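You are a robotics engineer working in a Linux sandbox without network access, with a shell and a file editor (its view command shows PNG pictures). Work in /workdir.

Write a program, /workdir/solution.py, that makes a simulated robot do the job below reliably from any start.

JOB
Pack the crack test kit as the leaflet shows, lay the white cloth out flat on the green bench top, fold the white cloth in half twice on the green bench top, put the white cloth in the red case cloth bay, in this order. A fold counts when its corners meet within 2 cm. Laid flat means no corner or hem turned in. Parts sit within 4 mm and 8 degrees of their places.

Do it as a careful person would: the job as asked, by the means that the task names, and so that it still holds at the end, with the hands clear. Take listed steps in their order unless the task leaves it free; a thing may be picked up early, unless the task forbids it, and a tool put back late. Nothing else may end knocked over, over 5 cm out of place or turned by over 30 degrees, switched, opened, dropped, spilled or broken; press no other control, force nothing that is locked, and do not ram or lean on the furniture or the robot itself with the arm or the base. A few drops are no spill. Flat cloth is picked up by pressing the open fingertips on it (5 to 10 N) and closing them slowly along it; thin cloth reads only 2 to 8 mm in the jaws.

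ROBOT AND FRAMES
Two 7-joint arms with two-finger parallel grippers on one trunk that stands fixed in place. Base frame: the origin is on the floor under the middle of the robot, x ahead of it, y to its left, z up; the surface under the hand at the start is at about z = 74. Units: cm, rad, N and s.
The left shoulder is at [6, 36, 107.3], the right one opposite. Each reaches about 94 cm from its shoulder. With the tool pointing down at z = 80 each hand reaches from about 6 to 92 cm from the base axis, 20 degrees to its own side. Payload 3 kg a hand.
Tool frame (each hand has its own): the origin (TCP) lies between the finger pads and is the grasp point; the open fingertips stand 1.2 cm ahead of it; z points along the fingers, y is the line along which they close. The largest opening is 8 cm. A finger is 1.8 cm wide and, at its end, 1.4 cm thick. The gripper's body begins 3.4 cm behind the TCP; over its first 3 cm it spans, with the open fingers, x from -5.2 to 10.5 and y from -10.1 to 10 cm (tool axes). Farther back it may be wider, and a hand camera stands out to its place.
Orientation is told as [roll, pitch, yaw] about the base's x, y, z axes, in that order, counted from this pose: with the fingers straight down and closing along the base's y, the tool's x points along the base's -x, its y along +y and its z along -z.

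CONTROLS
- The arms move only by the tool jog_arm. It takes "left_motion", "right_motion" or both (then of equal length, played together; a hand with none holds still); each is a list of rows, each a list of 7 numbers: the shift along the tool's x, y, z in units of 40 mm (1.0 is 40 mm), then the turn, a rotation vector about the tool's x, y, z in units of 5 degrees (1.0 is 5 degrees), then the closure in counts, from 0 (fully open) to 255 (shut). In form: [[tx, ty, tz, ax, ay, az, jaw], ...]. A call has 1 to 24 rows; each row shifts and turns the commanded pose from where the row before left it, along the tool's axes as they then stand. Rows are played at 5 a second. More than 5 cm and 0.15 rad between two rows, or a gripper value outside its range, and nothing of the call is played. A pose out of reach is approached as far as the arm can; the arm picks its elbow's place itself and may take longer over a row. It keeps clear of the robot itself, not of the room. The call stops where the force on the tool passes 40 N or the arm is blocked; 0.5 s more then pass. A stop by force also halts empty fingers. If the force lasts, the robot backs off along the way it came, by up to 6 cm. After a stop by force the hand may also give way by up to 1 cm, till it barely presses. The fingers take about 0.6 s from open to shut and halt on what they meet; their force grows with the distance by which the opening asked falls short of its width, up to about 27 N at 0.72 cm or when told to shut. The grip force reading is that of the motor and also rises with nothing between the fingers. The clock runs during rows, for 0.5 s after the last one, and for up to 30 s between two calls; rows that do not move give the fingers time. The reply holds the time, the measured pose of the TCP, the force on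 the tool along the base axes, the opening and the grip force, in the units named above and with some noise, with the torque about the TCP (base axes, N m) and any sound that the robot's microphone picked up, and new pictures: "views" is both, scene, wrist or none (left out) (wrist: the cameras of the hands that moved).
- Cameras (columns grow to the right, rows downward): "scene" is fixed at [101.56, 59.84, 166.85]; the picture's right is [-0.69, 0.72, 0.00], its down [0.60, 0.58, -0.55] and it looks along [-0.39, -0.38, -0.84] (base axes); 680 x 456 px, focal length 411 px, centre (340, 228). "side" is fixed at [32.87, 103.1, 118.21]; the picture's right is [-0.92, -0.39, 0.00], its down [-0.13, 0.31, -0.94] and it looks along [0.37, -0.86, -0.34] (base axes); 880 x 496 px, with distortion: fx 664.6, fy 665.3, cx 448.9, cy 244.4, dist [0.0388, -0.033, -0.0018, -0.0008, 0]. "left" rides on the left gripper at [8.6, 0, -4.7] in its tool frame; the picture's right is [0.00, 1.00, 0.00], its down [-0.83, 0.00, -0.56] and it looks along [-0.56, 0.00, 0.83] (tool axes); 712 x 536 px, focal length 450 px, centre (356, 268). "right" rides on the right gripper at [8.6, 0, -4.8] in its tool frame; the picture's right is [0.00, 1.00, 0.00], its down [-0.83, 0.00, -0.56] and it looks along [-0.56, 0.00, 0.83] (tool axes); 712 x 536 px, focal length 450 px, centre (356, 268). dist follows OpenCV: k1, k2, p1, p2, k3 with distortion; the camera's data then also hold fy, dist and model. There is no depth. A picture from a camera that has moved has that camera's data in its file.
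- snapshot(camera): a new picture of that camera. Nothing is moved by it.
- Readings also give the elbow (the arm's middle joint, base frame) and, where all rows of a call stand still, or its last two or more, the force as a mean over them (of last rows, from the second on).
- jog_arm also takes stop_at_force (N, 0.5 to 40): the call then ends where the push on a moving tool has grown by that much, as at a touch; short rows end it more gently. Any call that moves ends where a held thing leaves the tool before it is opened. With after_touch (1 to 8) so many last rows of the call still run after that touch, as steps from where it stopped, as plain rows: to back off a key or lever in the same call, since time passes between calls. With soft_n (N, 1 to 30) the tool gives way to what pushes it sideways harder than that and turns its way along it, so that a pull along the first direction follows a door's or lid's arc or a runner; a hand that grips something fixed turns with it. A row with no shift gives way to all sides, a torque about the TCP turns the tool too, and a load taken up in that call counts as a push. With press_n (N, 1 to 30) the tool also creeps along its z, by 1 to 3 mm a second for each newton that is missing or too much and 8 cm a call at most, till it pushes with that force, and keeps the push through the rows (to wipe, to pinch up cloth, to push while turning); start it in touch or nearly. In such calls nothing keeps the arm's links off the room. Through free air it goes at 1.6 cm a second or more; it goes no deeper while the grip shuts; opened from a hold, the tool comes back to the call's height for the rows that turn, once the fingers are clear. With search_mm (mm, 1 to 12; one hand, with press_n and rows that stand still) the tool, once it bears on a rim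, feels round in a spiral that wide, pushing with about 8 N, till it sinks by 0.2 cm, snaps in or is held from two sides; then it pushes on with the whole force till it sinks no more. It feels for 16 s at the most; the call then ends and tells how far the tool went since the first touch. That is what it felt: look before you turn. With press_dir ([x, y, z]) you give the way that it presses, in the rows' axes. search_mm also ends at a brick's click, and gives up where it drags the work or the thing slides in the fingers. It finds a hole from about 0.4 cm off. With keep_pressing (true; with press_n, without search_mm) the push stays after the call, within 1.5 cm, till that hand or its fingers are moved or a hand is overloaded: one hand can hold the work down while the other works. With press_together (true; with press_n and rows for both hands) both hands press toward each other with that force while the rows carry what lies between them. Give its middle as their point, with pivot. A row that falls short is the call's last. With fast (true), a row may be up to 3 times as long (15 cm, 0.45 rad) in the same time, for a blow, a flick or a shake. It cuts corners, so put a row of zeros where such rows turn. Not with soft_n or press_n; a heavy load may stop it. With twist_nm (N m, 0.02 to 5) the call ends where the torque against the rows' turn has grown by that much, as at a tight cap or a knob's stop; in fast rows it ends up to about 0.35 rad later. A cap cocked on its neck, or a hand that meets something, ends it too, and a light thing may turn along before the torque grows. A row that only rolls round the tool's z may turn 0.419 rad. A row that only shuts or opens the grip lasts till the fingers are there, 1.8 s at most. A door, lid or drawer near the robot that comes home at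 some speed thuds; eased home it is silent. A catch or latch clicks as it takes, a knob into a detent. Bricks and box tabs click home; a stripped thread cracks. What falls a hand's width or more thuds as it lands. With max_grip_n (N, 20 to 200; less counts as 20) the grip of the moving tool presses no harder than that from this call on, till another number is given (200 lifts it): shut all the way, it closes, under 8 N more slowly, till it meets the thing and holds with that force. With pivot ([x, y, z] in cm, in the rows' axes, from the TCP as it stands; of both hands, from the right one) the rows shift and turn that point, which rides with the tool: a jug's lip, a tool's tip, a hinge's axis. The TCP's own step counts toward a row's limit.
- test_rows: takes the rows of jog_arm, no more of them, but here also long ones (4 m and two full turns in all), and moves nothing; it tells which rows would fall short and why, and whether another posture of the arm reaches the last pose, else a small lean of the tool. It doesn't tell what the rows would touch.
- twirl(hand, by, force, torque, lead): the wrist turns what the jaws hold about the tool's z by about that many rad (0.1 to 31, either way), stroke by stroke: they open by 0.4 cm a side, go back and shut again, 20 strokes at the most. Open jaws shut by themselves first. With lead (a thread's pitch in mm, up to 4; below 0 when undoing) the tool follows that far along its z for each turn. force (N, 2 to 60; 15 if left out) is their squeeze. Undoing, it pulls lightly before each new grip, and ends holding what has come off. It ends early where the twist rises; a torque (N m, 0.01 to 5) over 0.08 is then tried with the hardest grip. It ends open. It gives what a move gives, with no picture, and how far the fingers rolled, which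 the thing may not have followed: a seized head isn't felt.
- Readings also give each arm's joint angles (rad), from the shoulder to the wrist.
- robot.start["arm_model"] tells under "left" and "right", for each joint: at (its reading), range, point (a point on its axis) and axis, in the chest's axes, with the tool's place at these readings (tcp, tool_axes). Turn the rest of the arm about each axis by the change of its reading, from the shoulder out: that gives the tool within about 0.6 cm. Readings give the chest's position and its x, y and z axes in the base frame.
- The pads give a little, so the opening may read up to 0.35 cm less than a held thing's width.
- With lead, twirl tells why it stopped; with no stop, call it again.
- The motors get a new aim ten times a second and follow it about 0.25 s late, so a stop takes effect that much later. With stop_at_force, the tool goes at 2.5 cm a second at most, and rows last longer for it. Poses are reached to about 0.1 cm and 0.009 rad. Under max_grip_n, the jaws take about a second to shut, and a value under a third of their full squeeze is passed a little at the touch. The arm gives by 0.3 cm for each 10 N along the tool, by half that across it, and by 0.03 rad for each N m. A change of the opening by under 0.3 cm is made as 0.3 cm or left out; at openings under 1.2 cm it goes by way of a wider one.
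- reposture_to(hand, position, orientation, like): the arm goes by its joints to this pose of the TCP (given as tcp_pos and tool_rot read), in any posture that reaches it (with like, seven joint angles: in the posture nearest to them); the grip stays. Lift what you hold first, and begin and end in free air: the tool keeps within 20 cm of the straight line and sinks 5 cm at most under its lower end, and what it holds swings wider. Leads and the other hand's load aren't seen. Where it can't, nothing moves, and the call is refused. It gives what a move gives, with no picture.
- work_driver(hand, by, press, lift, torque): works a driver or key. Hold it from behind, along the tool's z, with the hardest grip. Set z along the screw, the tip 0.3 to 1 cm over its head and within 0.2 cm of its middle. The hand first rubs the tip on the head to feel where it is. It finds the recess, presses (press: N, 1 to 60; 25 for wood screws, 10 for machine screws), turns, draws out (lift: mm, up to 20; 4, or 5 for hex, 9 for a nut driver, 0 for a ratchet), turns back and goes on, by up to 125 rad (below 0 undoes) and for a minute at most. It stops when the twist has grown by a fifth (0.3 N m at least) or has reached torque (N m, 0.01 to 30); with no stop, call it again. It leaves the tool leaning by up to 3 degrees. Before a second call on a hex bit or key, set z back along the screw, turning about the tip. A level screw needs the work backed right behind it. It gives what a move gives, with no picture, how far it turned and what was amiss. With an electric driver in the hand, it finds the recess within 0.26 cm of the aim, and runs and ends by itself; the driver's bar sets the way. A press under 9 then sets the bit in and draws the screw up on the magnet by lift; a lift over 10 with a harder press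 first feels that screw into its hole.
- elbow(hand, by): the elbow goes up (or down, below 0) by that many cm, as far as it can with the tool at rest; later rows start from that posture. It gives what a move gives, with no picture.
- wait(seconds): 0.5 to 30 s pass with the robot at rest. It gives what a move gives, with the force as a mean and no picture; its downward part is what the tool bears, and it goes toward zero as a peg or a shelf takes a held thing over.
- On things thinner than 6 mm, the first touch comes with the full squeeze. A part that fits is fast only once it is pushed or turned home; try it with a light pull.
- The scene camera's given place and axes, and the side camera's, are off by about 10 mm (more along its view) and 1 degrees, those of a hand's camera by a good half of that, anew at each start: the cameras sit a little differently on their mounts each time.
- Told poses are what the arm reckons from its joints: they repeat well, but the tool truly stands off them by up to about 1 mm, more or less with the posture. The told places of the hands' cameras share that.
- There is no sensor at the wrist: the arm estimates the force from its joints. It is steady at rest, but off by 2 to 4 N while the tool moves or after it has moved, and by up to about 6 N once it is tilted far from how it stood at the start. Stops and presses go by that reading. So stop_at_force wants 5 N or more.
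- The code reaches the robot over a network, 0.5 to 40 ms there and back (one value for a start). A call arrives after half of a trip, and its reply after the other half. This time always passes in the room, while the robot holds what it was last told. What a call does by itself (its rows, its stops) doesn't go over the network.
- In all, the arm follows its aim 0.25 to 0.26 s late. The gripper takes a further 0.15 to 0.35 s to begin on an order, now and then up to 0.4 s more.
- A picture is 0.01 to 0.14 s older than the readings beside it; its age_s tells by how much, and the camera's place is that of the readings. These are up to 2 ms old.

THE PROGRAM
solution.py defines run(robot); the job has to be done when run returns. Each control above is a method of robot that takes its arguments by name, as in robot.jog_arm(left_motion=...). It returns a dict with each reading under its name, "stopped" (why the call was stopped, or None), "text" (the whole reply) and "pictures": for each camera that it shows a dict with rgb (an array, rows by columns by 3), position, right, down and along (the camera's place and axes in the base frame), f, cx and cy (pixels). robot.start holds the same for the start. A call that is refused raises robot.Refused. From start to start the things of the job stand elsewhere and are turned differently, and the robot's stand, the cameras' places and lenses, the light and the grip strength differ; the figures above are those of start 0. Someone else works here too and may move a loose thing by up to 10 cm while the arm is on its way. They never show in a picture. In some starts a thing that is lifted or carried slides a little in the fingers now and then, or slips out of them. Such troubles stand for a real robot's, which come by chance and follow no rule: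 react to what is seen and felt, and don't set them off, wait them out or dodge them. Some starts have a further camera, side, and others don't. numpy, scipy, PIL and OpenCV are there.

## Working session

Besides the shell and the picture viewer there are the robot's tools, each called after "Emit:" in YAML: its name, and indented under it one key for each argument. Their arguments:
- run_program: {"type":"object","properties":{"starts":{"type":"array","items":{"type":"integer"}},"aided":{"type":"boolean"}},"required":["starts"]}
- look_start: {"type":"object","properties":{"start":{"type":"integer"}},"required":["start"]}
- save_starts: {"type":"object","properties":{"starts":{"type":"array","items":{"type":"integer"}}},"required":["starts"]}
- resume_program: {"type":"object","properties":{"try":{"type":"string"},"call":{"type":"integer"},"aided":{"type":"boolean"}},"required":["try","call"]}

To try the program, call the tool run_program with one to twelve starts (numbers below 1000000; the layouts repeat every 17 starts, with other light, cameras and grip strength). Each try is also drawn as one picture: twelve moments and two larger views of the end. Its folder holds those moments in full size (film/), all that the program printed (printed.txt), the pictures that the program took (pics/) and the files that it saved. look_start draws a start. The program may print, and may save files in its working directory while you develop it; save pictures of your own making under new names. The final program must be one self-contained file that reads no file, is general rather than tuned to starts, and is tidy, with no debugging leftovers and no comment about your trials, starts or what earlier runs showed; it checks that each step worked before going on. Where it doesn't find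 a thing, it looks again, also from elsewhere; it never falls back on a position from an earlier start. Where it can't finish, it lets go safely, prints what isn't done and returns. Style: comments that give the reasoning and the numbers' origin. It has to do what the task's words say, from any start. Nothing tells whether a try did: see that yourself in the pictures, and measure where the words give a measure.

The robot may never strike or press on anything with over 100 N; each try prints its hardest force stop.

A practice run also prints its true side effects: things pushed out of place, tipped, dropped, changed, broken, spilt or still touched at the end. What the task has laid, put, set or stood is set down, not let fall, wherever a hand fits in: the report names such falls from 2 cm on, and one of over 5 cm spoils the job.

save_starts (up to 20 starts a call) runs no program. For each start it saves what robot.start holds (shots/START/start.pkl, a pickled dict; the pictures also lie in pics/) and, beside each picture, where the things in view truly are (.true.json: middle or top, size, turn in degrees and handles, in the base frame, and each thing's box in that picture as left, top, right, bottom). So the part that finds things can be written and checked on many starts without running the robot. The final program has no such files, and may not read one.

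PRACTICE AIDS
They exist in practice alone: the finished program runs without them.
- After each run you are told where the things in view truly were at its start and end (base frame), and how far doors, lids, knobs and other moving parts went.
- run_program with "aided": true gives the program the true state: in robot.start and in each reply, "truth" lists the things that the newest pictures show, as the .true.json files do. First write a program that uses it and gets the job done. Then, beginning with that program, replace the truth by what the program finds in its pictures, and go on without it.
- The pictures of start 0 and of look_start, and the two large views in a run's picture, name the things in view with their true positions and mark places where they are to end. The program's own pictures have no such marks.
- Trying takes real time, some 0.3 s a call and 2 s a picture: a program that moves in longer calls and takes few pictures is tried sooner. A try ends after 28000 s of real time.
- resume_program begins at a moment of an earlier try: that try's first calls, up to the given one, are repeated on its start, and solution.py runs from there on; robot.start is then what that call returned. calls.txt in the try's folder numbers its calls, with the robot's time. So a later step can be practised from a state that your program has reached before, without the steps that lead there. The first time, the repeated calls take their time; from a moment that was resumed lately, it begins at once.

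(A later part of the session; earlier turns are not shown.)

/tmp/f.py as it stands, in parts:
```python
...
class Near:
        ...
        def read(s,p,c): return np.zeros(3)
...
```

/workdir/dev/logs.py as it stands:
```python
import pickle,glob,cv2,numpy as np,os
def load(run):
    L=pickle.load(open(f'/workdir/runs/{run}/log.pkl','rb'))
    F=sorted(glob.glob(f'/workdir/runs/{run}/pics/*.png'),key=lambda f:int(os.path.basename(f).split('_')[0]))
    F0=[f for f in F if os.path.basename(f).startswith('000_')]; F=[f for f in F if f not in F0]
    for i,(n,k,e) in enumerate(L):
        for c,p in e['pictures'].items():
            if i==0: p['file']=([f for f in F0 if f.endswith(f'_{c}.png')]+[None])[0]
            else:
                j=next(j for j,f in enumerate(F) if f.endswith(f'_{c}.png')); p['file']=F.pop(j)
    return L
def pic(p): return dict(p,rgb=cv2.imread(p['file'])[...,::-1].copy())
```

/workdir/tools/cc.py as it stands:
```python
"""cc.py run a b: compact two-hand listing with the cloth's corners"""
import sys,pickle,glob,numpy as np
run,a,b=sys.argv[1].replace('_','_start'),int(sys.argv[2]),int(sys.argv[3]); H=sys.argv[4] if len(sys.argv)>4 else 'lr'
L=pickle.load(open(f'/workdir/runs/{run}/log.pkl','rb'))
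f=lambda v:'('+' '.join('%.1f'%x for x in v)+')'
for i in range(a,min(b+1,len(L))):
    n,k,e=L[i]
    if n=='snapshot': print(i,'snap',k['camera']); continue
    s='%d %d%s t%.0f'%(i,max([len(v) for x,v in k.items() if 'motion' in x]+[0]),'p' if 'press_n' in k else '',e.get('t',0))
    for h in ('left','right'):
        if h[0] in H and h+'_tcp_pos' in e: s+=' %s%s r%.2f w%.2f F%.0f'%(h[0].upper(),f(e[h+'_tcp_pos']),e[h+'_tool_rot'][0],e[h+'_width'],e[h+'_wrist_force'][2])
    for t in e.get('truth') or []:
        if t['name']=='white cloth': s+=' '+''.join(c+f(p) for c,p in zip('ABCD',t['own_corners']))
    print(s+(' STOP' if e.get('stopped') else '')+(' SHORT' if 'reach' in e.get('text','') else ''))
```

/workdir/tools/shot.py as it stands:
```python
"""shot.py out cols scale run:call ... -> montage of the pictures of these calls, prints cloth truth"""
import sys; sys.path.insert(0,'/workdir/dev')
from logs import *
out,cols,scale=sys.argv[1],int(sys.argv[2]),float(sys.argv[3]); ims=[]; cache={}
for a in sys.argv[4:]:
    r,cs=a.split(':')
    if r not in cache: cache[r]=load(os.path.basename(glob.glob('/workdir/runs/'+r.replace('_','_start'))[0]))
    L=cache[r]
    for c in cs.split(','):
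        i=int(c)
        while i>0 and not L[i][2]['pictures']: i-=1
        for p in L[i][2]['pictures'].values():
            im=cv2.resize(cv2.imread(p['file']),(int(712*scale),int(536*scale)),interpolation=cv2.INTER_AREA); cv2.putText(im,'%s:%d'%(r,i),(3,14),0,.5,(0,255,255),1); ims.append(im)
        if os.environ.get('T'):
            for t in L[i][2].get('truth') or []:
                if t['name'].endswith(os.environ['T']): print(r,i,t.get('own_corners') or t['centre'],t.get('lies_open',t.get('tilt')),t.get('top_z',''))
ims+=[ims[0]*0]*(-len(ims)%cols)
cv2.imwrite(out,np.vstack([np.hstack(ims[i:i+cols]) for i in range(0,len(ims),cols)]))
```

Emit:
run_program:
  starts: [68,69,70,71,73,76,78,79,81,82,83,84]
  aided: true

```text
start 68: the program ran to its end; ended at 683 s after 347 calls; force stops 0; side effects: kit cloth is still touched; picture: runs/055_start68/film.png
truly, at the start (base frame, cm): blue cleaner can middle [62.3, -3.9, 81.5], turned 177.0 degrees; red dye can middle [53.9, 6.2, 81.5], turned 50.0 degrees; white developer can middle [69.1, 4.5, 81.5], turned 162.0 degrees; inspection torch middle [83.4, 5.4, 79.6], turned -112.0 degrees; stand magnifier middle [79.1, 14.3, 76.3], turned 12.0 degrees; brass block brush middle [61.7, 12.3, 76.0], turned 2.0 degrees; white cloth middle [64.5, -20.3, 74.6], its own corners [[53.1, -20.0, 74.2], [47.1, -36.6, 74.1], [78.0, -23.4, 74.1], [82.1, -2.6, 74.1]], 54% lying open; green bench top top [70.5, 5.0, 74.0], turned -90.0 degrees; red case cloth bay top [55.9, 38.8, 74.4], turned -90.0 degrees; red case middle [60.5, 35.0, 76.4], turned -90.0 degrees
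truly, at the end (base frame, cm): blue cleaner can middle [72.5, 45.6, 81.9], turned 177.0 degrees; red dye can middle [72.6, 35.9, 81.9], turned 50.0 degrees; white developer can middle [72.6, 26.4, 81.9], turned 162.0 degrees; inspection torch middle [64.8, 23.7, 80.0], turned -112.0 degrees; stand magnifier middle [58.5, 23.6, 76.7], turned -40.0 degrees; brass block brush middle [49.7, 23.7, 76.4], turned -90.0 degrees; white cloth middle [61.8, -6.5, 74.1], its own corners [[43.9, 13.0, 74.1], [42.4, -24.2, 74.1], [79.0, -26.2, 74.0], [79.6, 12.3, 74.1]], 99% lying open; green bench top top [70.5, 5.0, 74.0], turned -90.0 degrees; red case cloth bay top [55.9, 38.8, 74.4], turned -90.0 degrees; red case middle [60.5, 35.0, 76.4], turned -90.0 degrees; test kit leaflet middle [92.4, 44.8, 87.3], turned -90.0 degrees
3 0.5 packed 255 RuntimeError: cap

start 69: the program ran to its end; ended at 676 s after 332 calls; force stops 0; side effects: none; picture: runs/055_start69/film.png
truly, at the start (base frame, cm): blue cleaner can middle [44.2, 1.9, 81.5], turned -177.0 degrees; red dye can middle [59.7, -5.0, 81.5], turned -22.0 degrees; white developer can middle [68.3, -8.5, 81.5], turned -19.0 degrees; inspection torch middle [53.0, -16.0, 79.6], turned 59.0 degrees; stand magnifier middle [66.2, 4.3, 76.3], turned -122.0 degrees; brass block brush middle [40.2, -16.1, 76.0], turned -31.0 degrees; white cloth middle [55.8, -35.0, 74.6], its own corners [[45.0, -31.4, 74.2], [34.5, -45.6, 74.1], [67.9, -41.7, 74.1], [77.8, -23.0, 74.1]], 54% lying open; green bench top top [65.5, -5.0, 74.0], turned -90.0 degrees; red case cloth bay top [50.9, 28.8, 74.4], turned -90.0 degrees; red case middle [55.5, 25.0, 76.4], turned -90.0 degrees; test kit leaflet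 middle [84.6, 33.9, 87.3], turned -90.0 degrees
truly, at the end (base frame, cm): blue cleaner can middle [67.5, 35.4, 81.9], turned -177.0 degrees; red dye can middle [67.5, 25.9, 81.9], turned -22.0 degrees; white developer can middle [67.6, 16.4, 81.9], turned -19.0 degrees; inspection torch middle [59.8, 13.6, 80.0], turned 82.0 degrees; stand magnifier middle [53.4, 13.6, 76.7], turned 38.0 degrees; brass block brush middle [44.7, 13.6, 76.4], turned 90.0 degrees; white cloth middle [62.4, -25.2, 75.3], its own corners [[62.7, -31.9, 74.1], [73.4, -10.3, 74.1], [46.8, -26.7, 74.1], [70.3, -43.4, 74.3]], 38% lying open; green bench top top [65.5, -5.0, 74.0], turned -90.0 degrees; red case cloth bay top [50.9, 28.8, 74.4], turned -90.0 degrees
3 2.5 packed 208 MISHAP

start 70: the program ran to its end; ended at 680 s after 345 calls; force stops 0; side effects: kit cloth is still touched; picture: runs/055_start70/film.png
truly, at the start (base frame, cm): blue cleaner can middle [62.7, -0.9, 81.5], turned 39.0 degrees; red dye can middle [53.6, 5.8, 81.5], turned -50.0 degrees; white developer can middle [44.2, 0.7, 81.5], turned -156.0 degrees; inspection torch middle [71.4, 9.2, 79.6], turned 99.0 degrees; stand magnifier middle [55.2, -7.4, 76.3], turned -77.0 degrees; brass block brush middle [42.8, -10.8, 76.0], turned -20.0 degrees; white cloth middle [60.1, -25.0, 74.6], its own corners [[48.9, -22.8, 74.2], [40.4, -38.3, 74.1], [73.2, -30.1, 74.1], [80.2, -10.2, 74.1]], 54% lying open; green bench top top [65.5, 0.0, 74.0], turned -90.0 degrees; red case cloth bay top [50.9, 33.8, 74.4], turned -90.0 degrees; red case middle [55.5, 30.0, 76.4], turned -90.0 degrees; test kit leaflet middle [86.1, 32.7, 87.3], turned -89.0 degrees
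truly, at the end (base frame, cm): blue cleaner can middle [67.5, 40.4, 81.9], turned 39.0 degrees; red dye can middle [67.5, 31.0, 81.9], turned -62.0 degrees; white developer can middle [67.5, 21.4, 81.9], turned -158.0 degrees; inspection torch middle [59.8, 18.7, 80.0], turned 110.0 degrees; stand magnifier middle [53.5, 18.6, 76.7], turned -78.0 degrees; brass block brush middle [44.4, 18.7, 76.5], turned 90.0 degrees; white cloth middle [60.8, -18.2, 74.2], its own corners [[78.3, -0.5, 74.1], [44.3, 1.8, 74.1], [42.0, -34.9, 74.1], [74.8, -37.4, 74.1]], 90% lying open; green bench top top [65.5, 0.0, 74.0], turned -90.0 degrees; red case cloth bay top [50.9, 33.8, 74.4], turned -90.0 degrees; red case middle [55.5, 30.0, 76.4], turned -90.0 degrees; test kit leaflet middle [86.1, 32.7, 87.3], turned -89.0 degrees
13 2.5 packed 205 RuntimeError: cap

start 71: the program ran to its end; ended at 542 s after 260 calls; force stops 0; side effects: none; picture: runs/055_start71/film.png
truly, at the start (base frame, cm): blue cleaner can middle [37.2, -11.1, 81.5], turned 73.0 degrees; red dye can middle [57.2, -3.4, 81.5], turned 30.0 degrees; white developer can middle [56.6, -12.1, 81.5], turned -7.0 degrees; inspection torch middle [71.7, -6.1, 79.6], turned 84.0 degrees; stand magnifier middle [49.1, -3.9, 76.3], turned -22.0 degrees; brass block brush middle [43.0, -17.3, 76.0], turned -88.0 degrees; white cloth middle [51.9, -35.9, 74.6], its own corners [[40.6, -33.9, 74.2], [32.3, -49.5, 74.1], [64.8, -41.0, 74.1], [71.9, -21.0, 74.1]], 54% lying open; green bench top top [60.5, -10.0, 74.0], turned -90.0 degrees; red case cloth bay top [45.9, 23.8, 74.4], turned -90.0 degrees; test kit leaflet middle [79.0, 28.4, 87.3], turned -90.0 degrees; red case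 middle [50.5, 20.0, 76.4], turned -90.0 degrees
truly, at the end (base frame, cm): blue cleaner can middle [62.6, 30.4, 81.9], turned 73.0 degrees; red dye can middle [62.5, 20.9, 81.9], turned 28.0 degrees; white developer can middle [62.6, 11.4, 81.9], turned -7.0 degrees; inspection torch middle [54.8, 8.7, 80.0], turned 95.0 degrees; stand magnifier middle [48.5, 8.8, 76.7], turned -10.0 degrees; brass block brush middle [39.7, 8.6, 76.4], turned -90.0 degrees; white cloth middle [50.4, -29.0, 74.8], its own corners [[51.3, -10.0, 74.1], [30.3, -24.6, 74.1], [43.4, -48.8, 74.1], [69.8, -24.9, 74.1]], 59% lying open; green bench top top [60.5, -10.0, 74.0], turned -90.0 degrees; red case cloth bay top [45.9, 23.9, 74.4], turned -90.0 degrees; red case middle [50.5, 20.0, 76.4], turned -90.0 degrees
4 2.5 packed 204 <run_path>.Unfinished: the cloth does not lie flat

start 73: the program ran to its end; ended at 453 s after 184 calls; force stops 0; side effects: none; picture: runs/055_start73/film.png
truly, at the start (base frame, cm): blue cleaner can middle [61.9, 8.2, 81.5], turned 164.0 degrees; red dye can middle [66.8, -1.0, 81.5], turned 25.0 degrees; white developer can middle [44.6, 1.7, 81.5], turned 43.0 degrees; inspection torch middle [54.7, 10.8, 79.6], turned -81.0 degrees; stand magnifier middle [38.5, 15.0, 76.3], turned -17.0 degrees; brass block brush middle [46.7, 11.2, 76.0], turned 71.0 degrees; white cloth middle [59.8, -27.9, 74.6], its own corners [[48.9, -24.7, 74.2], [38.7, -38.7, 74.1], [72.0, -34.5, 74.1], [81.5, -15.5, 74.1]], 53% lying open; green bench top top [65.5, 5.0, 74.0], turned -90.0 degrees; red case cloth bay top [50.9, 38.8, 74.4], turned -90.0 degrees; red case middle [55.5, 35.0, 76.4], turned -90.0 degrees; test kit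 leaflet middle [85.0, 34.4, 87.3], turned -89.0 degrees
truly, at the end (base frame, cm): blue cleaner can middle [67.6, 45.5, 81.9], turned 164.0 degrees; red dye can middle [67.6, 36.0, 81.9], turned 25.0 degrees; white developer can middle [38.5, -6.2, 76.6], turned -38.0 degrees; inspection torch middle [54.7, 10.8, 79.6], turned -81.0 degrees; stand magnifier middle [38.5, 15.0, 76.3], turned -17.0 degrees; brass block brush middle [46.7, 11.2, 76.0], turned 71.0 degrees; white cloth middle [59.8, -27.9, 74.6], its own corners [[48.9, -24.7, 74.2], [38.7, -38.7, 74.1], [72.0, -34.5, 74.1], [81.5, -15.5, 74.1]], 53% lying open; green bench top top [65.5, 5.0, 74.0], turned -90.0 degrees; red case cloth bay top [50.9, 38.9, 74.4], turned -90.0 degrees
5 2.5  <run_path>.Unfinished: the white can is not in its pocket

start 76: the program ran to its end; ended at 685 s after 344 calls; force stops 0; side effects: kit cloth is still touched; picture: runs/055_start76/film.png
truly, at the start (base frame, cm): blue cleaner can middle [53.9, 13.1, 81.5], turned 120.0 degrees; red dye can middle [63.8, 7.8, 81.5], turned -47.0 degrees; white developer can middle [62.3, -0.2, 81.5], turned -178.0 degrees; inspection torch middle [72.0, 5.9, 79.6], turned -177.0 degrees; stand magnifier middle [77.5, -2.4, 76.3], turned 78.0 degrees; brass block brush middle [50.5, 0.2, 76.0], turned 30.0 degrees; white cloth middle [65.1, -22.1, 74.6], its own corners [[53.8, -20.7, 74.2], [46.1, -36.3, 74.1], [78.3, -26.7, 74.1], [84.5, -6.4, 74.1]], 53% lying open; green bench top top [75.5, 5.0, 74.0], turned -90.0 degrees; red case cloth bay top [60.9, 38.8, 74.4], turned -90.0 degrees; red case middle [65.5, 35.0, 76.4], turned -90.0 degrees
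truly, at the end (base frame, cm): blue cleaner can middle [77.6, 45.5, 81.9], turned 133.0 degrees; red dye can middle [77.5, 35.9, 81.9], turned -50.0 degrees; white developer can middle [77.6, 26.5, 81.9], turned -178.0 degrees; inspection torch middle [69.7, 23.6, 80.0], turned -177.0 degrees; stand magnifier middle [63.4, 23.6, 76.7], turned 99.0 degrees; brass block brush middle [54.6, 23.6, 76.5], turned 90.0 degrees; white cloth middle [57.9, 22.4, 79.5], its own corners [[67.4, 15.3, 74.1], [66.1, 14.9, 74.2], [66.5, 19.0, 79.5], [66.0, 19.3, 79.3]], 20% lying open; green bench top top [75.5, 5.0, 74.0], turned -90.0 degrees; red case cloth bay top [60.9, 38.8, 74.4], turned -90.0 degrees; red case middle [65.5, 35.0, 76.4], turned -90.0 degrees; test kit leaflet middle [96.7, 30.7, 87.3], turned -91.0 degrees
4 0.5 packed 252 flat 0.98 strip 37.0/37.2 n+ square 11.1 RuntimeError: cap

start 78: the program ran to its end; ended at 575 s after 274 calls; force stops 0; side effects: none; picture: runs/055_start78/film.png
truly, at the start (base frame, cm): blue cleaner can middle [46.1, -1.8, 81.5], turned 44.0 degrees; red dye can middle [36.8, -11.2, 81.5], turned -18.0 degrees; white developer can middle [59.7, 1.7, 81.5], turned 50.0 degrees; inspection torch middle [45.9, 5.9, 79.6], turned 58.0 degrees; stand magnifier middle [54.5, -10.5, 76.3], turned 14.0 degrees; brass block brush middle [35.8, 2.9, 76.0], turned 47.0 degrees; white cloth middle [57.4, -35.6, 74.6], its own corners [[47.4, -29.9, 74.2], [34.4, -41.8, 74.1], [68.0, -44.5, 74.1], [81.2, -28.0, 74.1]], 54% lying open; green bench top top [60.5, -5.0, 74.0], turned -90.0 degrees; red case cloth bay top [45.9, 28.8, 74.4], turned -90.0 degrees; red case middle [50.5, 25.0, 76.4], turned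 -90.0 degrees; test kit leaflet middle [80.9, 36.3, 87.3], turned -90.0 degrees
truly, at the end (base frame, cm): blue cleaner can middle [62.5, 35.5, 81.9], turned 21.0 degrees; red dye can middle [62.5, 25.9, 81.9], turned -18.0 degrees; white developer can middle [62.5, 16.4, 81.9], turned 50.0 degrees; inspection torch middle [54.7, 13.6, 80.0], turned 70.0 degrees; stand magnifier middle [48.4, 13.6, 76.7], turned 14.0 degrees; brass block brush middle [39.6, 13.6, 76.4], turned 90.0 degrees; white cloth middle [56.5, -23.4, 74.6], its own corners [[43.5, -4.4, 74.1], [44.1, -41.7, 74.1], [66.1, -41.1, 74.1], [67.5, -9.8, 74.1]], 56% lying open; green bench top top [60.5, -5.0, 74.0], turned -90.0 degrees; red case cloth bay top [45.9, 28.8, 74.4], turned -90.0 degrees
13 2.5 packed 210 MISHAP

start 79: the program ran to its end; ended at 679 s after 344 calls; force stops 0; side effects: none; picture: runs/055_start79/film.png
truly, at the start (base frame, cm): blue cleaner can middle [53.0, -1.3, 81.5], turned 112.0 degrees; red dye can middle [74.9, -15.7, 81.5], turned 174.0 degrees; white developer can middle [67.5, -6.1, 81.5], turned 19.0 degrees; inspection torch middle [44.6, -13.0, 79.6], turned 113.0 degrees; stand magnifier middle [54.1, -12.1, 76.3], turned 167.0 degrees; brass block brush middle [75.2, -3.6, 76.0], turned 17.0 degrees; white cloth middle [65.3, -37.2, 74.6], its own corners [[54.1, -34.5, 74.2], [44.9, -49.4, 74.2], [77.9, -43.1, 74.1], [86.2, -23.5, 74.1]], 54% lying open; green bench top top [70.5, -10.0, 74.0], turned -90.0 degrees; red case cloth bay top [55.9, 23.8, 74.4], turned -90.0 degrees; red case middle [60.5, 20.0, 76.4], turned -90.0 degrees; test kit leaflet middle [91.0, 25.3, 87.3], turned -92.0 degrees
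truly, at the end (base frame, cm): blue cleaner can middle [72.6, 30.5, 81.9], turned 112.0 degrees; red dye can middle [72.5, 21.1, 81.9], turned -140.0 degrees; white developer can middle [72.6, 11.5, 81.9], turned 19.0 degrees; inspection torch middle [64.8, 8.7, 80.0], turned 148.0 degrees; stand magnifier middle [58.5, 8.5, 76.7], turned 166.0 degrees; brass block brush middle [49.6, 8.7, 76.4], turned 90.0 degrees; white cloth middle [61.7, -23.7, 74.2], its own corners [[49.0, -40.0, 74.3], [81.6, -23.6, 74.5], [82.1, -23.0, 74.1], [48.7, -39.7, 74.2]], 52% lying open; green bench top top [70.5, -10.0, 74.0], turned -90.0 degrees; red case cloth bay top [55.9, 23.8, 74.4], turned -90.0 degrees
3 2.5 packed 266 flat 1.0 strip 1.1/1.0 n- n- n- MISHAP

start 81: the program ran to its end; ended at 681 s after 341 calls; force stops 3, the hardest at 40 N; side effects: none; picture: runs/055_start81/film.png
truly, at the start (base frame, cm): blue cleaner can middle [36.2, -4.9, 81.5], turned -161.0 degrees; red dye can middle [50.0, -5.0, 81.5], turned 68.0 degrees; white developer can middle [77.5, -0.8, 81.5], turned -74.0 degrees; inspection torch middle [65.8, -2.4, 79.6], turned -8.0 degrees; stand magnifier middle [69.4, -14.0, 76.3], turned -15.0 degrees; brass block brush middle [49.4, -16.4, 76.0], turned 116.0 degrees; white cloth middle [50.4, -37.6, 74.6], its own corners [[39.1, -35.7, 74.2], [31.2, -51.5, 74.1], [63.5, -42.4, 74.1], [70.1, -22.2, 74.1]], 54% lying open; green bench top top [60.5, -10.0, 74.0], turned -90.0 degrees; red case cloth bay top [45.9, 23.8, 74.4], turned -90.0 degrees; red case middle [50.5, 20.0, 76.4], turned -90.0 degrees; test kit leaflet middle [79.3, 27.2, 87.3], turned -89.0 degrees
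truly, at the end (base frame, cm): blue cleaner can middle [62.6, 30.5, 81.9], turned -160.0 degrees; red dye can middle [62.5, 20.9, 81.9], turned 68.0 degrees; white developer can middle [62.6, 11.6, 81.9], turned -73.0 degrees; inspection torch middle [54.8, 8.7, 80.0], turned 3.0 degrees; stand magnifier middle [48.6, 8.6, 76.7], turned -14.0 degrees; brass block brush middle [39.7, 8.7, 76.4], turned 90.0 degrees; white cloth middle [52.5, -32.3, 74.3], its own corners [[73.4, -31.8, 74.1], [71.8, -33.2, 74.1], [41.5, -47.3, 74.1], [42.7, -46.8, 74.5]], 50% lying open; green bench top top [60.5, -10.0, 74.0], turned -90.0 degrees; red case cloth bay top [45.9, 23.9, 74.4], turned -90.0 degrees
13 2.5 packed 218 flat 0.96 strip 37.2/36.7 RuntimeError: cap

start 82: the program ran to its end; ended at 404 s after 224 calls; force stops 0; side effects: none; picture: runs/055_start82/film.png
truly, at the start (base frame, cm): blue cleaner can middle [47.8, 9.8, 81.5], turned -33.0 degrees; red dye can middle [28.6, -4.8, 81.5], turned 111.0 degrees; white developer can middle [57.6, 8.9, 81.5], turned 161.0 degrees; inspection torch middle [46.4, -5.0, 79.6], turned -57.0 degrees; stand magnifier middle [31.2, 6.5, 76.3], turned 35.0 degrees; brass block brush middle [38.3, 2.7, 76.0], turned -9.0 degrees; white cloth middle [51.3, -22.9, 74.6], its own corners [[40.0, -21.6, 74.2], [32.4, -37.3, 74.1], [64.5, -27.2, 74.1], [70.5, -6.8, 74.1]], 54% lying open; green bench top top [55.5, 5.0, 74.0], turned -90.0 degrees; red case cloth bay top [40.9, 38.8, 74.4], turned -90.0 degrees; test kit leaflet middle [74.3, 44.5, 87.3], turned -91.0 degrees; red case middle [45.5, 35.0, 76.4], turned -90.0 degrees
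truly, at the end (base frame, cm): blue cleaner can middle [57.5, 45.4, 81.9], turned -22.0 degrees; red dye can middle [57.6, 36.0, 81.9], turned 111.0 degrees; white developer can middle [57.6, 26.5, 81.9], turned 160.0 degrees; inspection torch middle [49.8, 23.6, 80.0], turned -34.0 degrees; stand magnifier middle [43.4, 23.7, 76.7], turned 35.0 degrees; brass block brush middle [34.7, 23.7, 76.5], turned 90.0 degrees; white cloth middle [50.1, -3.6, 74.5], its own corners [[39.8, -10.8, 74.2], [39.9, -10.5, 75.1], [42.7, -10.9, 76.2], [40.5, -12.0, 74.1]], 27% lying open; green bench top top [55.5, 5.0, 74.0], turned -90.0 degrees; red case cloth bay top [40.9, 38.8, 74.4], turned -90.0 degrees; red case middle [45.5, 35.0, 76.4], turned -90.0 degrees
5 0.5 packed 209 flat 0.98 strip 1.4/1.2 f+ <run_path>.Unfinished: the cloth is not to be seen

start 83: the program ran to its end; ended at 665 s after 358 calls; force stops 0; side effects: none; picture: runs/055_start83/film.png
truly, at the start (base frame, cm): blue cleaner can middle [51.5, 18.0, 81.5], turned -11.0 degrees; red dye can middle [56.6, 4.2, 81.5], turned 56.0 degrees; white developer can middle [76.7, 16.5, 81.5], turned 130.0 degrees; inspection torch middle [65.5, 19.1, 79.6], turned 94.0 degrees; stand magnifier middle [48.1, 8.2, 76.3], turned 114.0 degrees; brass block brush middle [70.7, 7.7, 76.0], turned -67.0 degrees; white cloth middle [60.2, -17.9, 74.6], its own corners [[48.9, -16.2, 74.2], [41.0, -32.0, 74.1], [73.3, -22.6, 74.1], [79.7, -2.3, 74.1]], 53% lying open; green bench top top [65.5, 10.0, 74.0], turned -90.0 degrees; red case cloth bay top [50.9, 43.8, 74.4], turned -90.0 degrees; red case middle [55.5, 40.0, 76.4], turned -90.0 degrees
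truly, at the end (base frame, cm): blue cleaner can middle [67.5, 50.5, 81.9], turned 0.0 degrees; red dye can middle [67.5, 40.9, 81.9], turned 56.0 degrees; white developer can middle [67.6, 31.4, 81.9], turned 130.0 degrees; inspection torch middle [59.7, 28.7, 80.0], turned 94.0 degrees; stand magnifier middle [53.5, 28.7, 76.7], turned 113.0 degrees; brass block brush middle [44.7, 28.6, 76.4], turned -90.0 degrees; white cloth middle [63.0, -1.8, 74.3], its own corners [[75.5, 14.2, 74.1], [58.4, 10.8, 74.1], [42.1, -13.9, 74.1], [76.6, -22.6, 74.2]], 78% lying open; green bench top top [65.5, 10.0, 74.0], turned -90.0 degrees; red case cloth bay top [50.9, 43.8, 74.4], turned -90.0 degrees; red case middle [55.5, 40.0, 76.4], turned -90.0 degrees; test kit leaflet middle [84.2, 51.2, 87.3], turned -92.0 degrees
3 0.5 packed 219 <run_path>.Unfinished: the cloth does not lie flat

start 84: the program ran to its end; ended at 640 s after 333 calls; force stops 0; side effects: none; picture: runs/055_start84/film.png
truly, at the start (base frame, cm): blue cleaner can middle [46.8, -1.9, 81.5], turned 161.0 degrees; red dye can middle [62.2, 6.4, 81.5], turned 62.0 degrees; white developer can middle [79.2, -1.1, 81.5], turned -156.0 degrees; inspection torch middle [54.9, -10.1, 79.6], turned 177.0 degrees; stand magnifier middle [70.6, -8.3, 76.3], turned -158.0 degrees; brass block brush middle [73.1, 8.8, 76.0], turned -126.0 degrees; white cloth middle [63.9, -31.1, 74.6], its own corners [[52.7, -28.3, 74.2], [43.5, -43.4, 74.1], [76.5, -37.0, 74.1], [84.8, -17.4, 74.1]], 54% lying open; green bench top top [70.5, 0.0, 74.0], turned -90.0 degrees; red case cloth bay top [55.9, 33.8, 74.4], turned -90.0 degrees; red case middle [60.5, 30.0, 76.4], turned -90.0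 degrees; test kit leaflet middle [91.0, 38.6, 87.3], turned -89.0 degrees
truly, at the end (base frame, cm): blue cleaner can middle [72.6, 40.5, 81.9], turned 161.0 degrees; red dye can middle [72.5, 30.9, 81.9], turned 62.0 degrees; white developer can middle [72.5, 21.4, 81.9], turned -157.0 degrees; inspection torch middle [64.6, 18.6, 80.0], turned -161.0 degrees; stand magnifier middle [58.5, 18.7, 76.7], turned -134.0 degrees; brass block brush middle [49.8, 18.5, 76.4], turned -90.0 degrees; white cloth middle [59.9, -8.3, 74.7], its own corners [[49.7, -29.6, 74.1], [78.3, -16.2, 74.7], [68.8, 11.9, 75.2], [43.8, 0.4, 74.1]], 64% lying open; green bench top top [70.5, 0.0, 74.0], turned -90.0 degrees; red case cloth bay top [55.9, 33.8, 74.4], turned -90.0 degrees; red case middle [60.5, 30.0, 76.4], turned -90.0 degrees
3 0.5 packed 211 <run_path>.Unfinished: the cloth does not lie flat
```

```bash
cd /workdir; for s in 68 69 70 71 76 78 79 81 82 83 84; do echo "== $s"; grep -E "CLOTH (seen|over|down)|misfit|span" runs/055_start$s/notes.txt | head -7 | cut -c1-190 | sed 's/\], \[/|/g; s/, / /g'; done
```

```text
== 68
[156 263s] CLOTH seen 0.54 [[53.1 -20.0 74.2|47.1 -36.6 74.1|78.0 -23.4 74.1|82.1 -2.6 74.1]] 0.54 76.40
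[156 263s] Sheet.misfit  -> (16.61 4.03 4.27)
[165 282s] CLOTH seen 0.56 [[45.0 -17.3 74.2|39.8 -34.7 74.1|70.9 -22.4 74.1|75.6 -1.9 74.1]] 0.56 76.70
[165 282s] Sheet.misfit  -> (17.29 4.15 4.16)
[174 299s] CLOTH seen 0.56 [[43.1 -17.1 74.2|38.2 -34.8 74.1|69.3 -22.3 74.1|73.7 -1.7 74.1]] 0.56 76.60
[174 299s] Sheet.misfit  -> (16.85 4.52 4.15)
[189 335s] CLOTH seen 0.56 [[44.2 -15.7 74.2|38.7 -33.5 74.1|70.0 -22.4 74.1|74.5 -0.8 74.1]] 0.56 76.60
== 69
[129 216s] CLOTH seen 0.54 [[45.0 -31.4 74.2|34.5 -45.6 74.1|67.9 -41.7 74.1|77.8 -23.0 74.1]] 0.54 76.40
[129 216s] Sheet.misfit  -> (16.82 4.00 4.23)
[138 237s] CLOTH seen 0.55 [[37.8 -12.3 74.2|29.3 -28.4 73.1|62.3 -24.4 74.1|71.7 -5.3 74.1]] 0.55 76.40
[138 237s] Sheet.misfit  -> (15.96 1.00 4.17)
[149 266s] span 32.13 32.35 34.00
[153 273s] CLOTH over 49.5 [[35.5 -0.6 74.1|37.5 -37.5 74.1|70.2 -35.6 77.4|70.0 -0.2 77.2]] 0.93 79.10
[156 276s] CLOTH down 47.7 [[35.6 -0.5 74.1|37.5 -37.5 74.1|67.8 -35.7 74.1|68.4 -1.8 74.1]] 0.90 76.20
== 70
[134 217s] CLOTH seen 0.54 [[48.9 -22.8 74.2|40.4 -38.3 74.1|73.2 -30.1 74.1|80.2 -10.2 74.1]] 0.54 76.40
[134 217s] Sheet.misfit  -> (16.51 3.58 4.19)
[145 240s] CLOTH seen 0.54 [[40.4 -17.0 74.2|33.8 -32.6 74.1|66.3 -24.1 74.1|72.4 -3.7 74.1]] 0.54 76.40
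[145 240s] Sheet.misfit  -> (16.56 3.15 4.31)
[156 270s] span 33.36 32.35 34.00
[160 278s] CLOTH over 50.0 [[35.5 1.4 74.1|37.1 -35.6 74.1|70.6 -34.2 77.3|70.1 1.5 77.3]] 0.92 79.10
[163 281s] CLOTH down 48.6 [[35.6 1.4 74.1|37.1 -35.6 74.1|68.3 -34.5 74.1|68.5 0.0 74.1]] 0.89 76.50
== 71
[136 212s] CLOTH seen 0.54 [[40.6 -33.9 74.2|32.3 -49.5 74.1|64.8 -41.0 74.1|71.9 -21.0 74.1]] 0.54 76.50
[136 212s] Sheet.misfit  -> (16.53 3.56 4.39)
[145 230s] CLOTH seen 0.55 [[32.1 -27.8 74.2|25.5 -43.9 74.1|57.7 -34.8 74.1|63.6 -14.3 74.1]] 0.55 76.40
[145 230s] Sheet.misfit  -> (16.76 1.13 4.34)
[156 259s] span 34.45 32.35 34.00
[160 267s] CLOTH over 50.4 [[29.9 -6.0 74.1|32.5 -43.1 74.1|65.5 -40.9 77.3|63.7 -3.5 77.0]] 0.92 79.30
[163 270s] CLOTH down 48.6 [[30.0 -6.0 74.1|32.4 -43.1 74.1|63.3 -41.1 74.4|62.2 -4.7 74.1]] 0.90 76.50
== 76
[159 261s] CLOTH seen 0.53 [[53.8 -20.7 74.2|46.1 -36.3 74.1|78.3 -26.7 74.1|84.5 -6.4 74.1]] 0.53 76.40
[159 261s] Sheet.misfit  -> (16.70 4.14 4.20)
[168 278s] CLOTH seen 0.54 [[50.3 -21.8 74.2|47.4 -39.2 74.1|75.9 -22.0 74.1|76.9 -1.0 74.1]] 0.54 76.50
[168 278s] Sheet.misfit  -> (16.48 3.56 4.84)
[177 295s] CLOTH seen 0.56 [[47.6 -19.9 74.2|45.8 -37.5 74.1|74.5 -20.5 74.1|75.1 0.6 74.1]] 0.56 76.50
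[177 295s] Sheet.misfit  -> (15.62 3.84 5.07)
[188 331s] span 34.85 32.35 31.00
== 78
[133 217s] CLOTH seen 0.54 [[47.4 -29.9 74.2|34.4 -41.8 74.1|68.0 -44.5 74.1|81.2 -28.0 74.1]] 0.54 76.40
[133 217s] Sheet.misfit  -> (16.83 4.23 4.09)
[142 239s] CLOTH seen 0.52 [[32.8 -14.0 74.3|24.7 -25.6 68.1|54.4 -29.7 74.1|67.6 -13.2 74.1]] 0.52 76.50
[142 239s] Sheet.misfit  -> (16.96 1.87 4.55)
[157 283s] CLOTH seen 0.55 [[34.4 -12.9 74.2|23.9 -24.7 69.4|54.5 -30.9 74.1|68.6 -12.7 74.1]] 0.55 76.70
[157 283s] Sheet.misfit  -> (14.45 3.17 4.39)
[168 317s] span 31.48 30.35 34.00
== 79
[167 277s] CLOTH seen 0.54 [[54.1 -34.5 74.2|44.9 -49.4 74.2|77.9 -43.1 74.1|86.2 -23.5 74.1]] 0.54 76.40
[167 277s] Sheet.misfit  -> (16.81 4.19 3.97)
[179 304s] CLOTH seen 0.54 [[41.5 -12.1 74.2|33.7 -27.6 72.6|66.2 -21.8 74.1|74.3 -2.0 74.1]] 0.54 76.50
[179 304s] Sheet.misfit  -> (16.16 -1.30 4.47)
[190 333s] span 33.69 32.35 31.00
[194 341s] CLOTH over 50.2 [[37.1 -9.5 73.1|38.8 -46.5 74.1|72.5 -44.5 77.0|70.7 -7.8 76.9]] 0.93 79.20
[197 344s] CLOTH down 48.5 [[37.2 -9.4 73.1|38.8 -46.5 74.1|70.1 -44.8 74.1|69.5 -9.0 74.1]] 0.90 76.60
== 81
[145 230s] CLOTH seen 0.54 [[39.1 -35.7 74.2|31.2 -51.5 74.1|63.5 -42.4 74.1|70.1 -22.2 74.1]] 0.54 76.40
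[145 230s] Sheet.misfit  -> (16.46 3.23 4.16)
[156 252s] CLOTH seen 0.55 [[32.6 -27.9 74.2|26.6 -44.5 74.1|58.5 -34.9 74.1|64.3 -14.4 74.1]] 0.55 76.50
[156 252s] Sheet.misfit  -> (16.12 2.10 4.47)
[167 285s] span 33.56 32.35 34.00
[171 294s] CLOTH over 49.9 [[30.6 -4.3 74.1|32.2 -41.3 74.1|65.2 -40.3 77.2|65.1 -4.3 77.4]] 0.91 79.10
[174 297s] CLOTH down 48.4 [[30.7 -4.3 74.1|32.2 -41.3 74.1|63.0 -40.4 74.1|63.6 -5.5 74.1]] 0.88 76.50
== 82
[137 220s] CLOTH seen 0.54 [[40.0 -21.6 74.2|32.4 -37.3 74.1|64.5 -27.2 74.1|70.5 -6.8 74.1]] 0.54 76.40
[137 220s] Sheet.misfit  -> (16.83 3.74 4.08)
[148 248s] span 33.35 32.35 34.00
[152 256s] CLOTH over 49.6 [[26.2 10.2 74.1|27.1 -26.6 74.1|60.1 -25.3 76.8|60.2 10.3 77.3]] 0.92 79.50
[155 260s] CLOTH down 48.3 [[26.4 10.3 74.1|26.7 -26.7 74.1|58.4 -25.9 74.7|58.5 8.8 74.1]] 0.89 76.00
[163 276s] CLOTH seen 0.98 [[26.4 10.2 74.1|27.3 -26.5 74.1|64.5 -25.3 74.2|62.5 11.8 74.1]] 0.98 74.90
[163 276s] Sheet.misfit  -> (0.81 0.47 0.68)
== 83
[149 227s] CLOTH seen 0.53 [[48.9 -16.2 74.2|41.0 -32.0 74.1|73.3 -22.6 74.1|79.7 -2.3 74.1]] 0.53 76.40
[149 227s] Sheet.misfit  -> (16.54 3.70 4.34)
[158 245s] CLOTH seen 0.55 [[44.1 -12.3 74.2|37.6 -28.3 74.1|69.8 -18.9 74.1|75.3 1.7 74.1]] 0.55 76.40
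[158 245s] Sheet.misfit  -> (16.24 3.02 4.39)
[169 274s] span 33.59 32.35 34.00
[173 282s] CLOTH over 49.9 [[35.3 15.1 74.1|37.4 -21.8 74.1|70.3 -20.5 77.2|69.9 15.8 77.1]] 0.92 79.10
[176 284s] CLOTH down 48.6 [[35.4 15.2 74.1|37.4 -21.8 74.1|68.2 -20.6 74.1|68.4 14.4 74.1]] 0.89 76.50
== 84
[139 219s] CLOTH seen 0.54 [[52.7 -28.3 74.2|43.5 -43.4 74.1|76.5 -37.0 74.1|84.8 -17.4 74.1]] 0.54 76.40
[139 219s] Sheet.misfit  -> (17.09 4.39 4.01)
[148 239s] CLOTH seen 0.54 [[45.0 -26.2 74.2|41.7 -43.9 74.1|70.6 -27.3 74.1|72.7 -6.5 74.1]] 0.54 76.50
[148 239s] Sheet.misfit  -> (17.11 4.24 4.99)
[157 255s] CLOTH seen 0.56 [[42.6 -24.0 74.2|39.7 -41.9 74.1|69.0 -25.6 74.1|70.5 -4.6 74.1]] 0.56 76.50
[157 255s] Sheet.misfit  -> (15.71 4.97 5.29)
[168 288s] span 34.07 32.35 34.00
```

```bash
cd /workdir; for s in 68 69 70 71 76 78 79 81 82 83 84; do echo "== $s"; grep -E -A1 "CLOTH seen" runs/055_start$s/notes.txt | grep -v '^--' | paste - - | awk 'f{print} /seen 0.[6-9]|seen 1/{if(!f){print};f=1}' | head -2 | sed 's/\], \[/|/g; s/, / /g; s/Sheet.misfit//; s/\t.*\] //' | cut -c1-170; done; python tools/cc.py 055_69 150 160; python - <<'E'
import re
for s in (68,69,70,71,79,81,82,83,84):
    L=open(f'/workdir/runs/055_start{s}/notes.txt').read().split('\n')
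    i=next(i for i,l in enumerate(L) if 'CLOTH down' in l); j=next(j for j in range(i,len(L)) if 'CLOTH seen' in L[j])
    print(s,L[i].split()[0],L[j].split()[0],end=' ; ')
E
```

```text
== 68
[216 394s] CLOTH seen 0.96 [[42.8 8.9 74.1|47.6 -28.0 74.1|81.7 -23.6 75.2|79.5 13.4 74.1]] 0.96 75.70  -> (2.06 0.64 0.57)
[225 414s] CLOTH seen 0.92 [[53.1 8.8 74.1|37.1 -17.2 69.2|62.1 -39.6 75.2|84.5 -9.8 74.1]] 0.92 77.00  -> (4.11 0.85 4.06)
== 69
[164 292s] CLOTH seen 0.95 [[37.9 -0.5 74.1|40.8 -37.3 74.1|76.0 -34.8 74.1|72.7 2.4 74.1]] 0.95 75.70  -> (2.17 0.46 1.00)
[175 316s] CLOTH seen 0.93 [[41.1 0.0 74.1|39.1 -37.0 74.1|72.1 -40.8 74.1|75.7 -3.5 74.1]] 0.93 77.00  -> (1.85 -0.11 1.37)
== 70
[171 297s] CLOTH seen 0.97 [[37.9 -0.6 74.1|42.6 -37.4 74.1|79.1 -32.7 74.1|72.5 4.0 74.1]] 0.97 75.70  -> (2.16 0.80 1.10)
[180 319s] CLOTH seen 0.85 [[43.2 2.6 74.1|40.7 -33.4 74.1|66.7 -40.8 74.1|77.8 -5.2 74.1]] 0.85 76.50  -> (6.81 0.36 1.11)
== 71
[171 287s] CLOTH seen 0.98 [[31.1 -7.3 74.1|35.1 -44.1 74.1|70.8 -39.0 74.1|67.5 -2.5 74.1]] 0.98 75.40  -> (1.16 0.19 1.50)
[180 306s] CLOTH seen 0.81 [[43.1 -6.9 74.1|26.3 -31.6 72.8|57.1 -51.0 74.1|69.4 -17.0 74.1]] 0.81 76.90  -> (7.17 0.25 3.35)
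== 76
[201 358s] CLOTH seen 0.97 [[46.2 2.2 74.1|48.7 -34.7 74.1|85.0 -30.7 74.1|81.9 4.5 74.1]] 0.97 75.40  -> (0.61 0.20 1.53)
[210 380s] CLOTH seen 0.91 [[42.7 -22.4 67.0|71.6 -33.9 74.1|81.7 0.4 74.1|48.3 11.2 74.1]] 0.91 75.40  -> (7.78 2.04 3.09)
== 78
[183 346s] CLOTH seen 0.94 [[35.0 1.6 74.1|37.5 -35.4 74.1|73.1 -33.2 74.1|69.3 3.6 74.1]] 0.94 75.80  -> (2.97 0.16 0.80)
[192 367s] CLOTH seen 0.84 [[48.4 0.7 74.1|33.9 -33.5 74.1|57.5 -48.3 74.1|76.7 -16.0 74.1]] 0.84 76.40  -> (5.74 0.10 1.38)
== 79
[205 362s] CLOTH seen 0.99 [[37.2 -9.5 72.9|39.3 -46.6 74.1|76.0 -43.9 74.2|73.1 -6.1 74.1]] 0.99 74.600.00) -> None
[216 384s] CLOTH seen 0.99 [[39.4 -9.7 74.1|42.3 -46.5 74.1|79.0 -43.8 74.2|75.9 -6.0 74.1]] 0.99 74.500.00) -> None
== 81
[184 318s] CLOTH seen 0.96 [[32.8 -5.5 74.1|36.9 -42.4 74.1|72.7 -38.9 74.1|67.8 -2.0 74.1]] 0.96 75.60  -> (2.98 0.15 0.84)
[195 341s] CLOTH seen 0.79 [[48.1 -3.3 74.1|29.9 -35.9 74.1|65.1 -47.3 74.1|73.7 -19.5 74.1]] 0.79 78.30  -> (7.55 1.18 1.44)
== 82
[163 276s] CLOTH seen 0.98 [[26.4 10.2 74.1|27.3 -26.5 74.1|64.5 -25.3 74.2|62.5 11.8 74.1]] 0.98 74.90  -> (0.81 0.47 0.68)
== 83
[185 302s] CLOTH seen 0.95 [[37.9 16.6 74.1|38.8 -20.5 74.1|75.0 -19.3 74.1|72.7 17.8 74.1]] 0.95 75.60  -> (1.89 0.12 1.05)
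[211 364s] CLOTH seen 0.90 [[39.1 13.4 74.1|43.1 -23.5 74.1|73.1 -20.1 74.1|73.4 17.1 74.1]] 0.90 75.90  -> (5.72 0.22 1.88)
== 84
[183 319s] CLOTH seen 0.97 [[42.2 4.3 74.1|43.9 -32.7 74.1|79.5 -30.2 74.1|78.2 6.1 74.1]] 0.97 75.50  -> (1.31 0.16 1.19)
[192 341s] CLOTH seen 0.71 [[36.3 -13.5 72.1|59.8 -36.7 74.1|77.4 -20.2 74.8|62.4 8.1 74.1]] 0.71 77.10  -> (11.08 -1.21 4.50)
150 24 t271 L(58.6 -2.0 90.3) r0.00 w0.23 F3 R(58.8 -34.0 90.4) r-0.01 w0.23 F4 A(33.8 -1.4 74.1)B(37.2 -38.2 74.1)C(59.2 -35.8 88.0)D(59.5 -1.2 87.5)
151 8 t273 L(68.4 -1.9 79.2) r0.45 w0.23 F3 R(68.5 -33.9 79.0) r-0.45 w0.23 F3 A(35.5 -0.6 74.1)B(37.5 -37.5 74.1)C(70.2 -35.6 77.4)D(70.0 -0.2 77.2)
152 snap left
153 snap right
154 9 t276 L(67.1 -3.0 76.1) r0.00 w0.19 F-1 R(66.8 -34.0 76.0) r-0.00 w0.23 F3 A(35.6 -0.5 74.1)B(37.5 -37.5 74.1)C(67.8 -35.7 74.1)D(68.4 -1.8 74.1)
155 snap left
156 snap right
157 1 t276 L(67.2 -3.0 75.8) r0.00 w0.19 F1 R(66.8 -34.0 75.8) r-0.01 w0.23 F4 A(35.6 -0.5 74.1)B(37.5 -37.5 74.1)C(67.9 -35.8 74.1)D(68.5 -1.6 74.1)
158 16p t281 L(70.4 0.1 75.4) r-0.00 w3.57 F7 R(71.3 -34.0 75.5) r-0.01 w3.61 F6 A(37.9 -0.5 74.1)B(40.8 -37.3 74.1)C(74.5 -35.5 74.1)D(72.7 2.4 74.1)
159 4 t282 L(70.4 0.2 87.7) r0.00 w3.57 F0 R(71.2 -33.9 87.6) r-0.01 w3.61 F3 A(37.9 -0.5 74.1)B(40.8 -37.3 74.1)C(76.0 -34.8 74.1)D(72.7 2.4 74.1)
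160 19 t286 L(36.1 52.0 110.0) r-0.00 w8.02 F0 R(71.3 -33.9 87.6) r-0.01 w3.61 F2 A(37.9 -0.5 74.1)B(40.8 -37.3 74.1)C(76.0 -34.8 74.1)D(72.7 2.4 74.1)
68 [207 [216 ; 69 [156 [164 ; 70 [163 [171 ; 71 [163 [171 ; 79 [197 [205 ; 81 [174 [184 ; 82 [155 [163 ; 83 [176 [185 ; 84 [175 [183 ; 
```

```bash
cd /workdir; python tools/shot.py view/a.png 4 0.55 055_69:152,153,155,156 055_69:164,175 055_70:171,180 055_71:171 055_76:201 055_83:185 055_84:183
```

```text
(no output)
```

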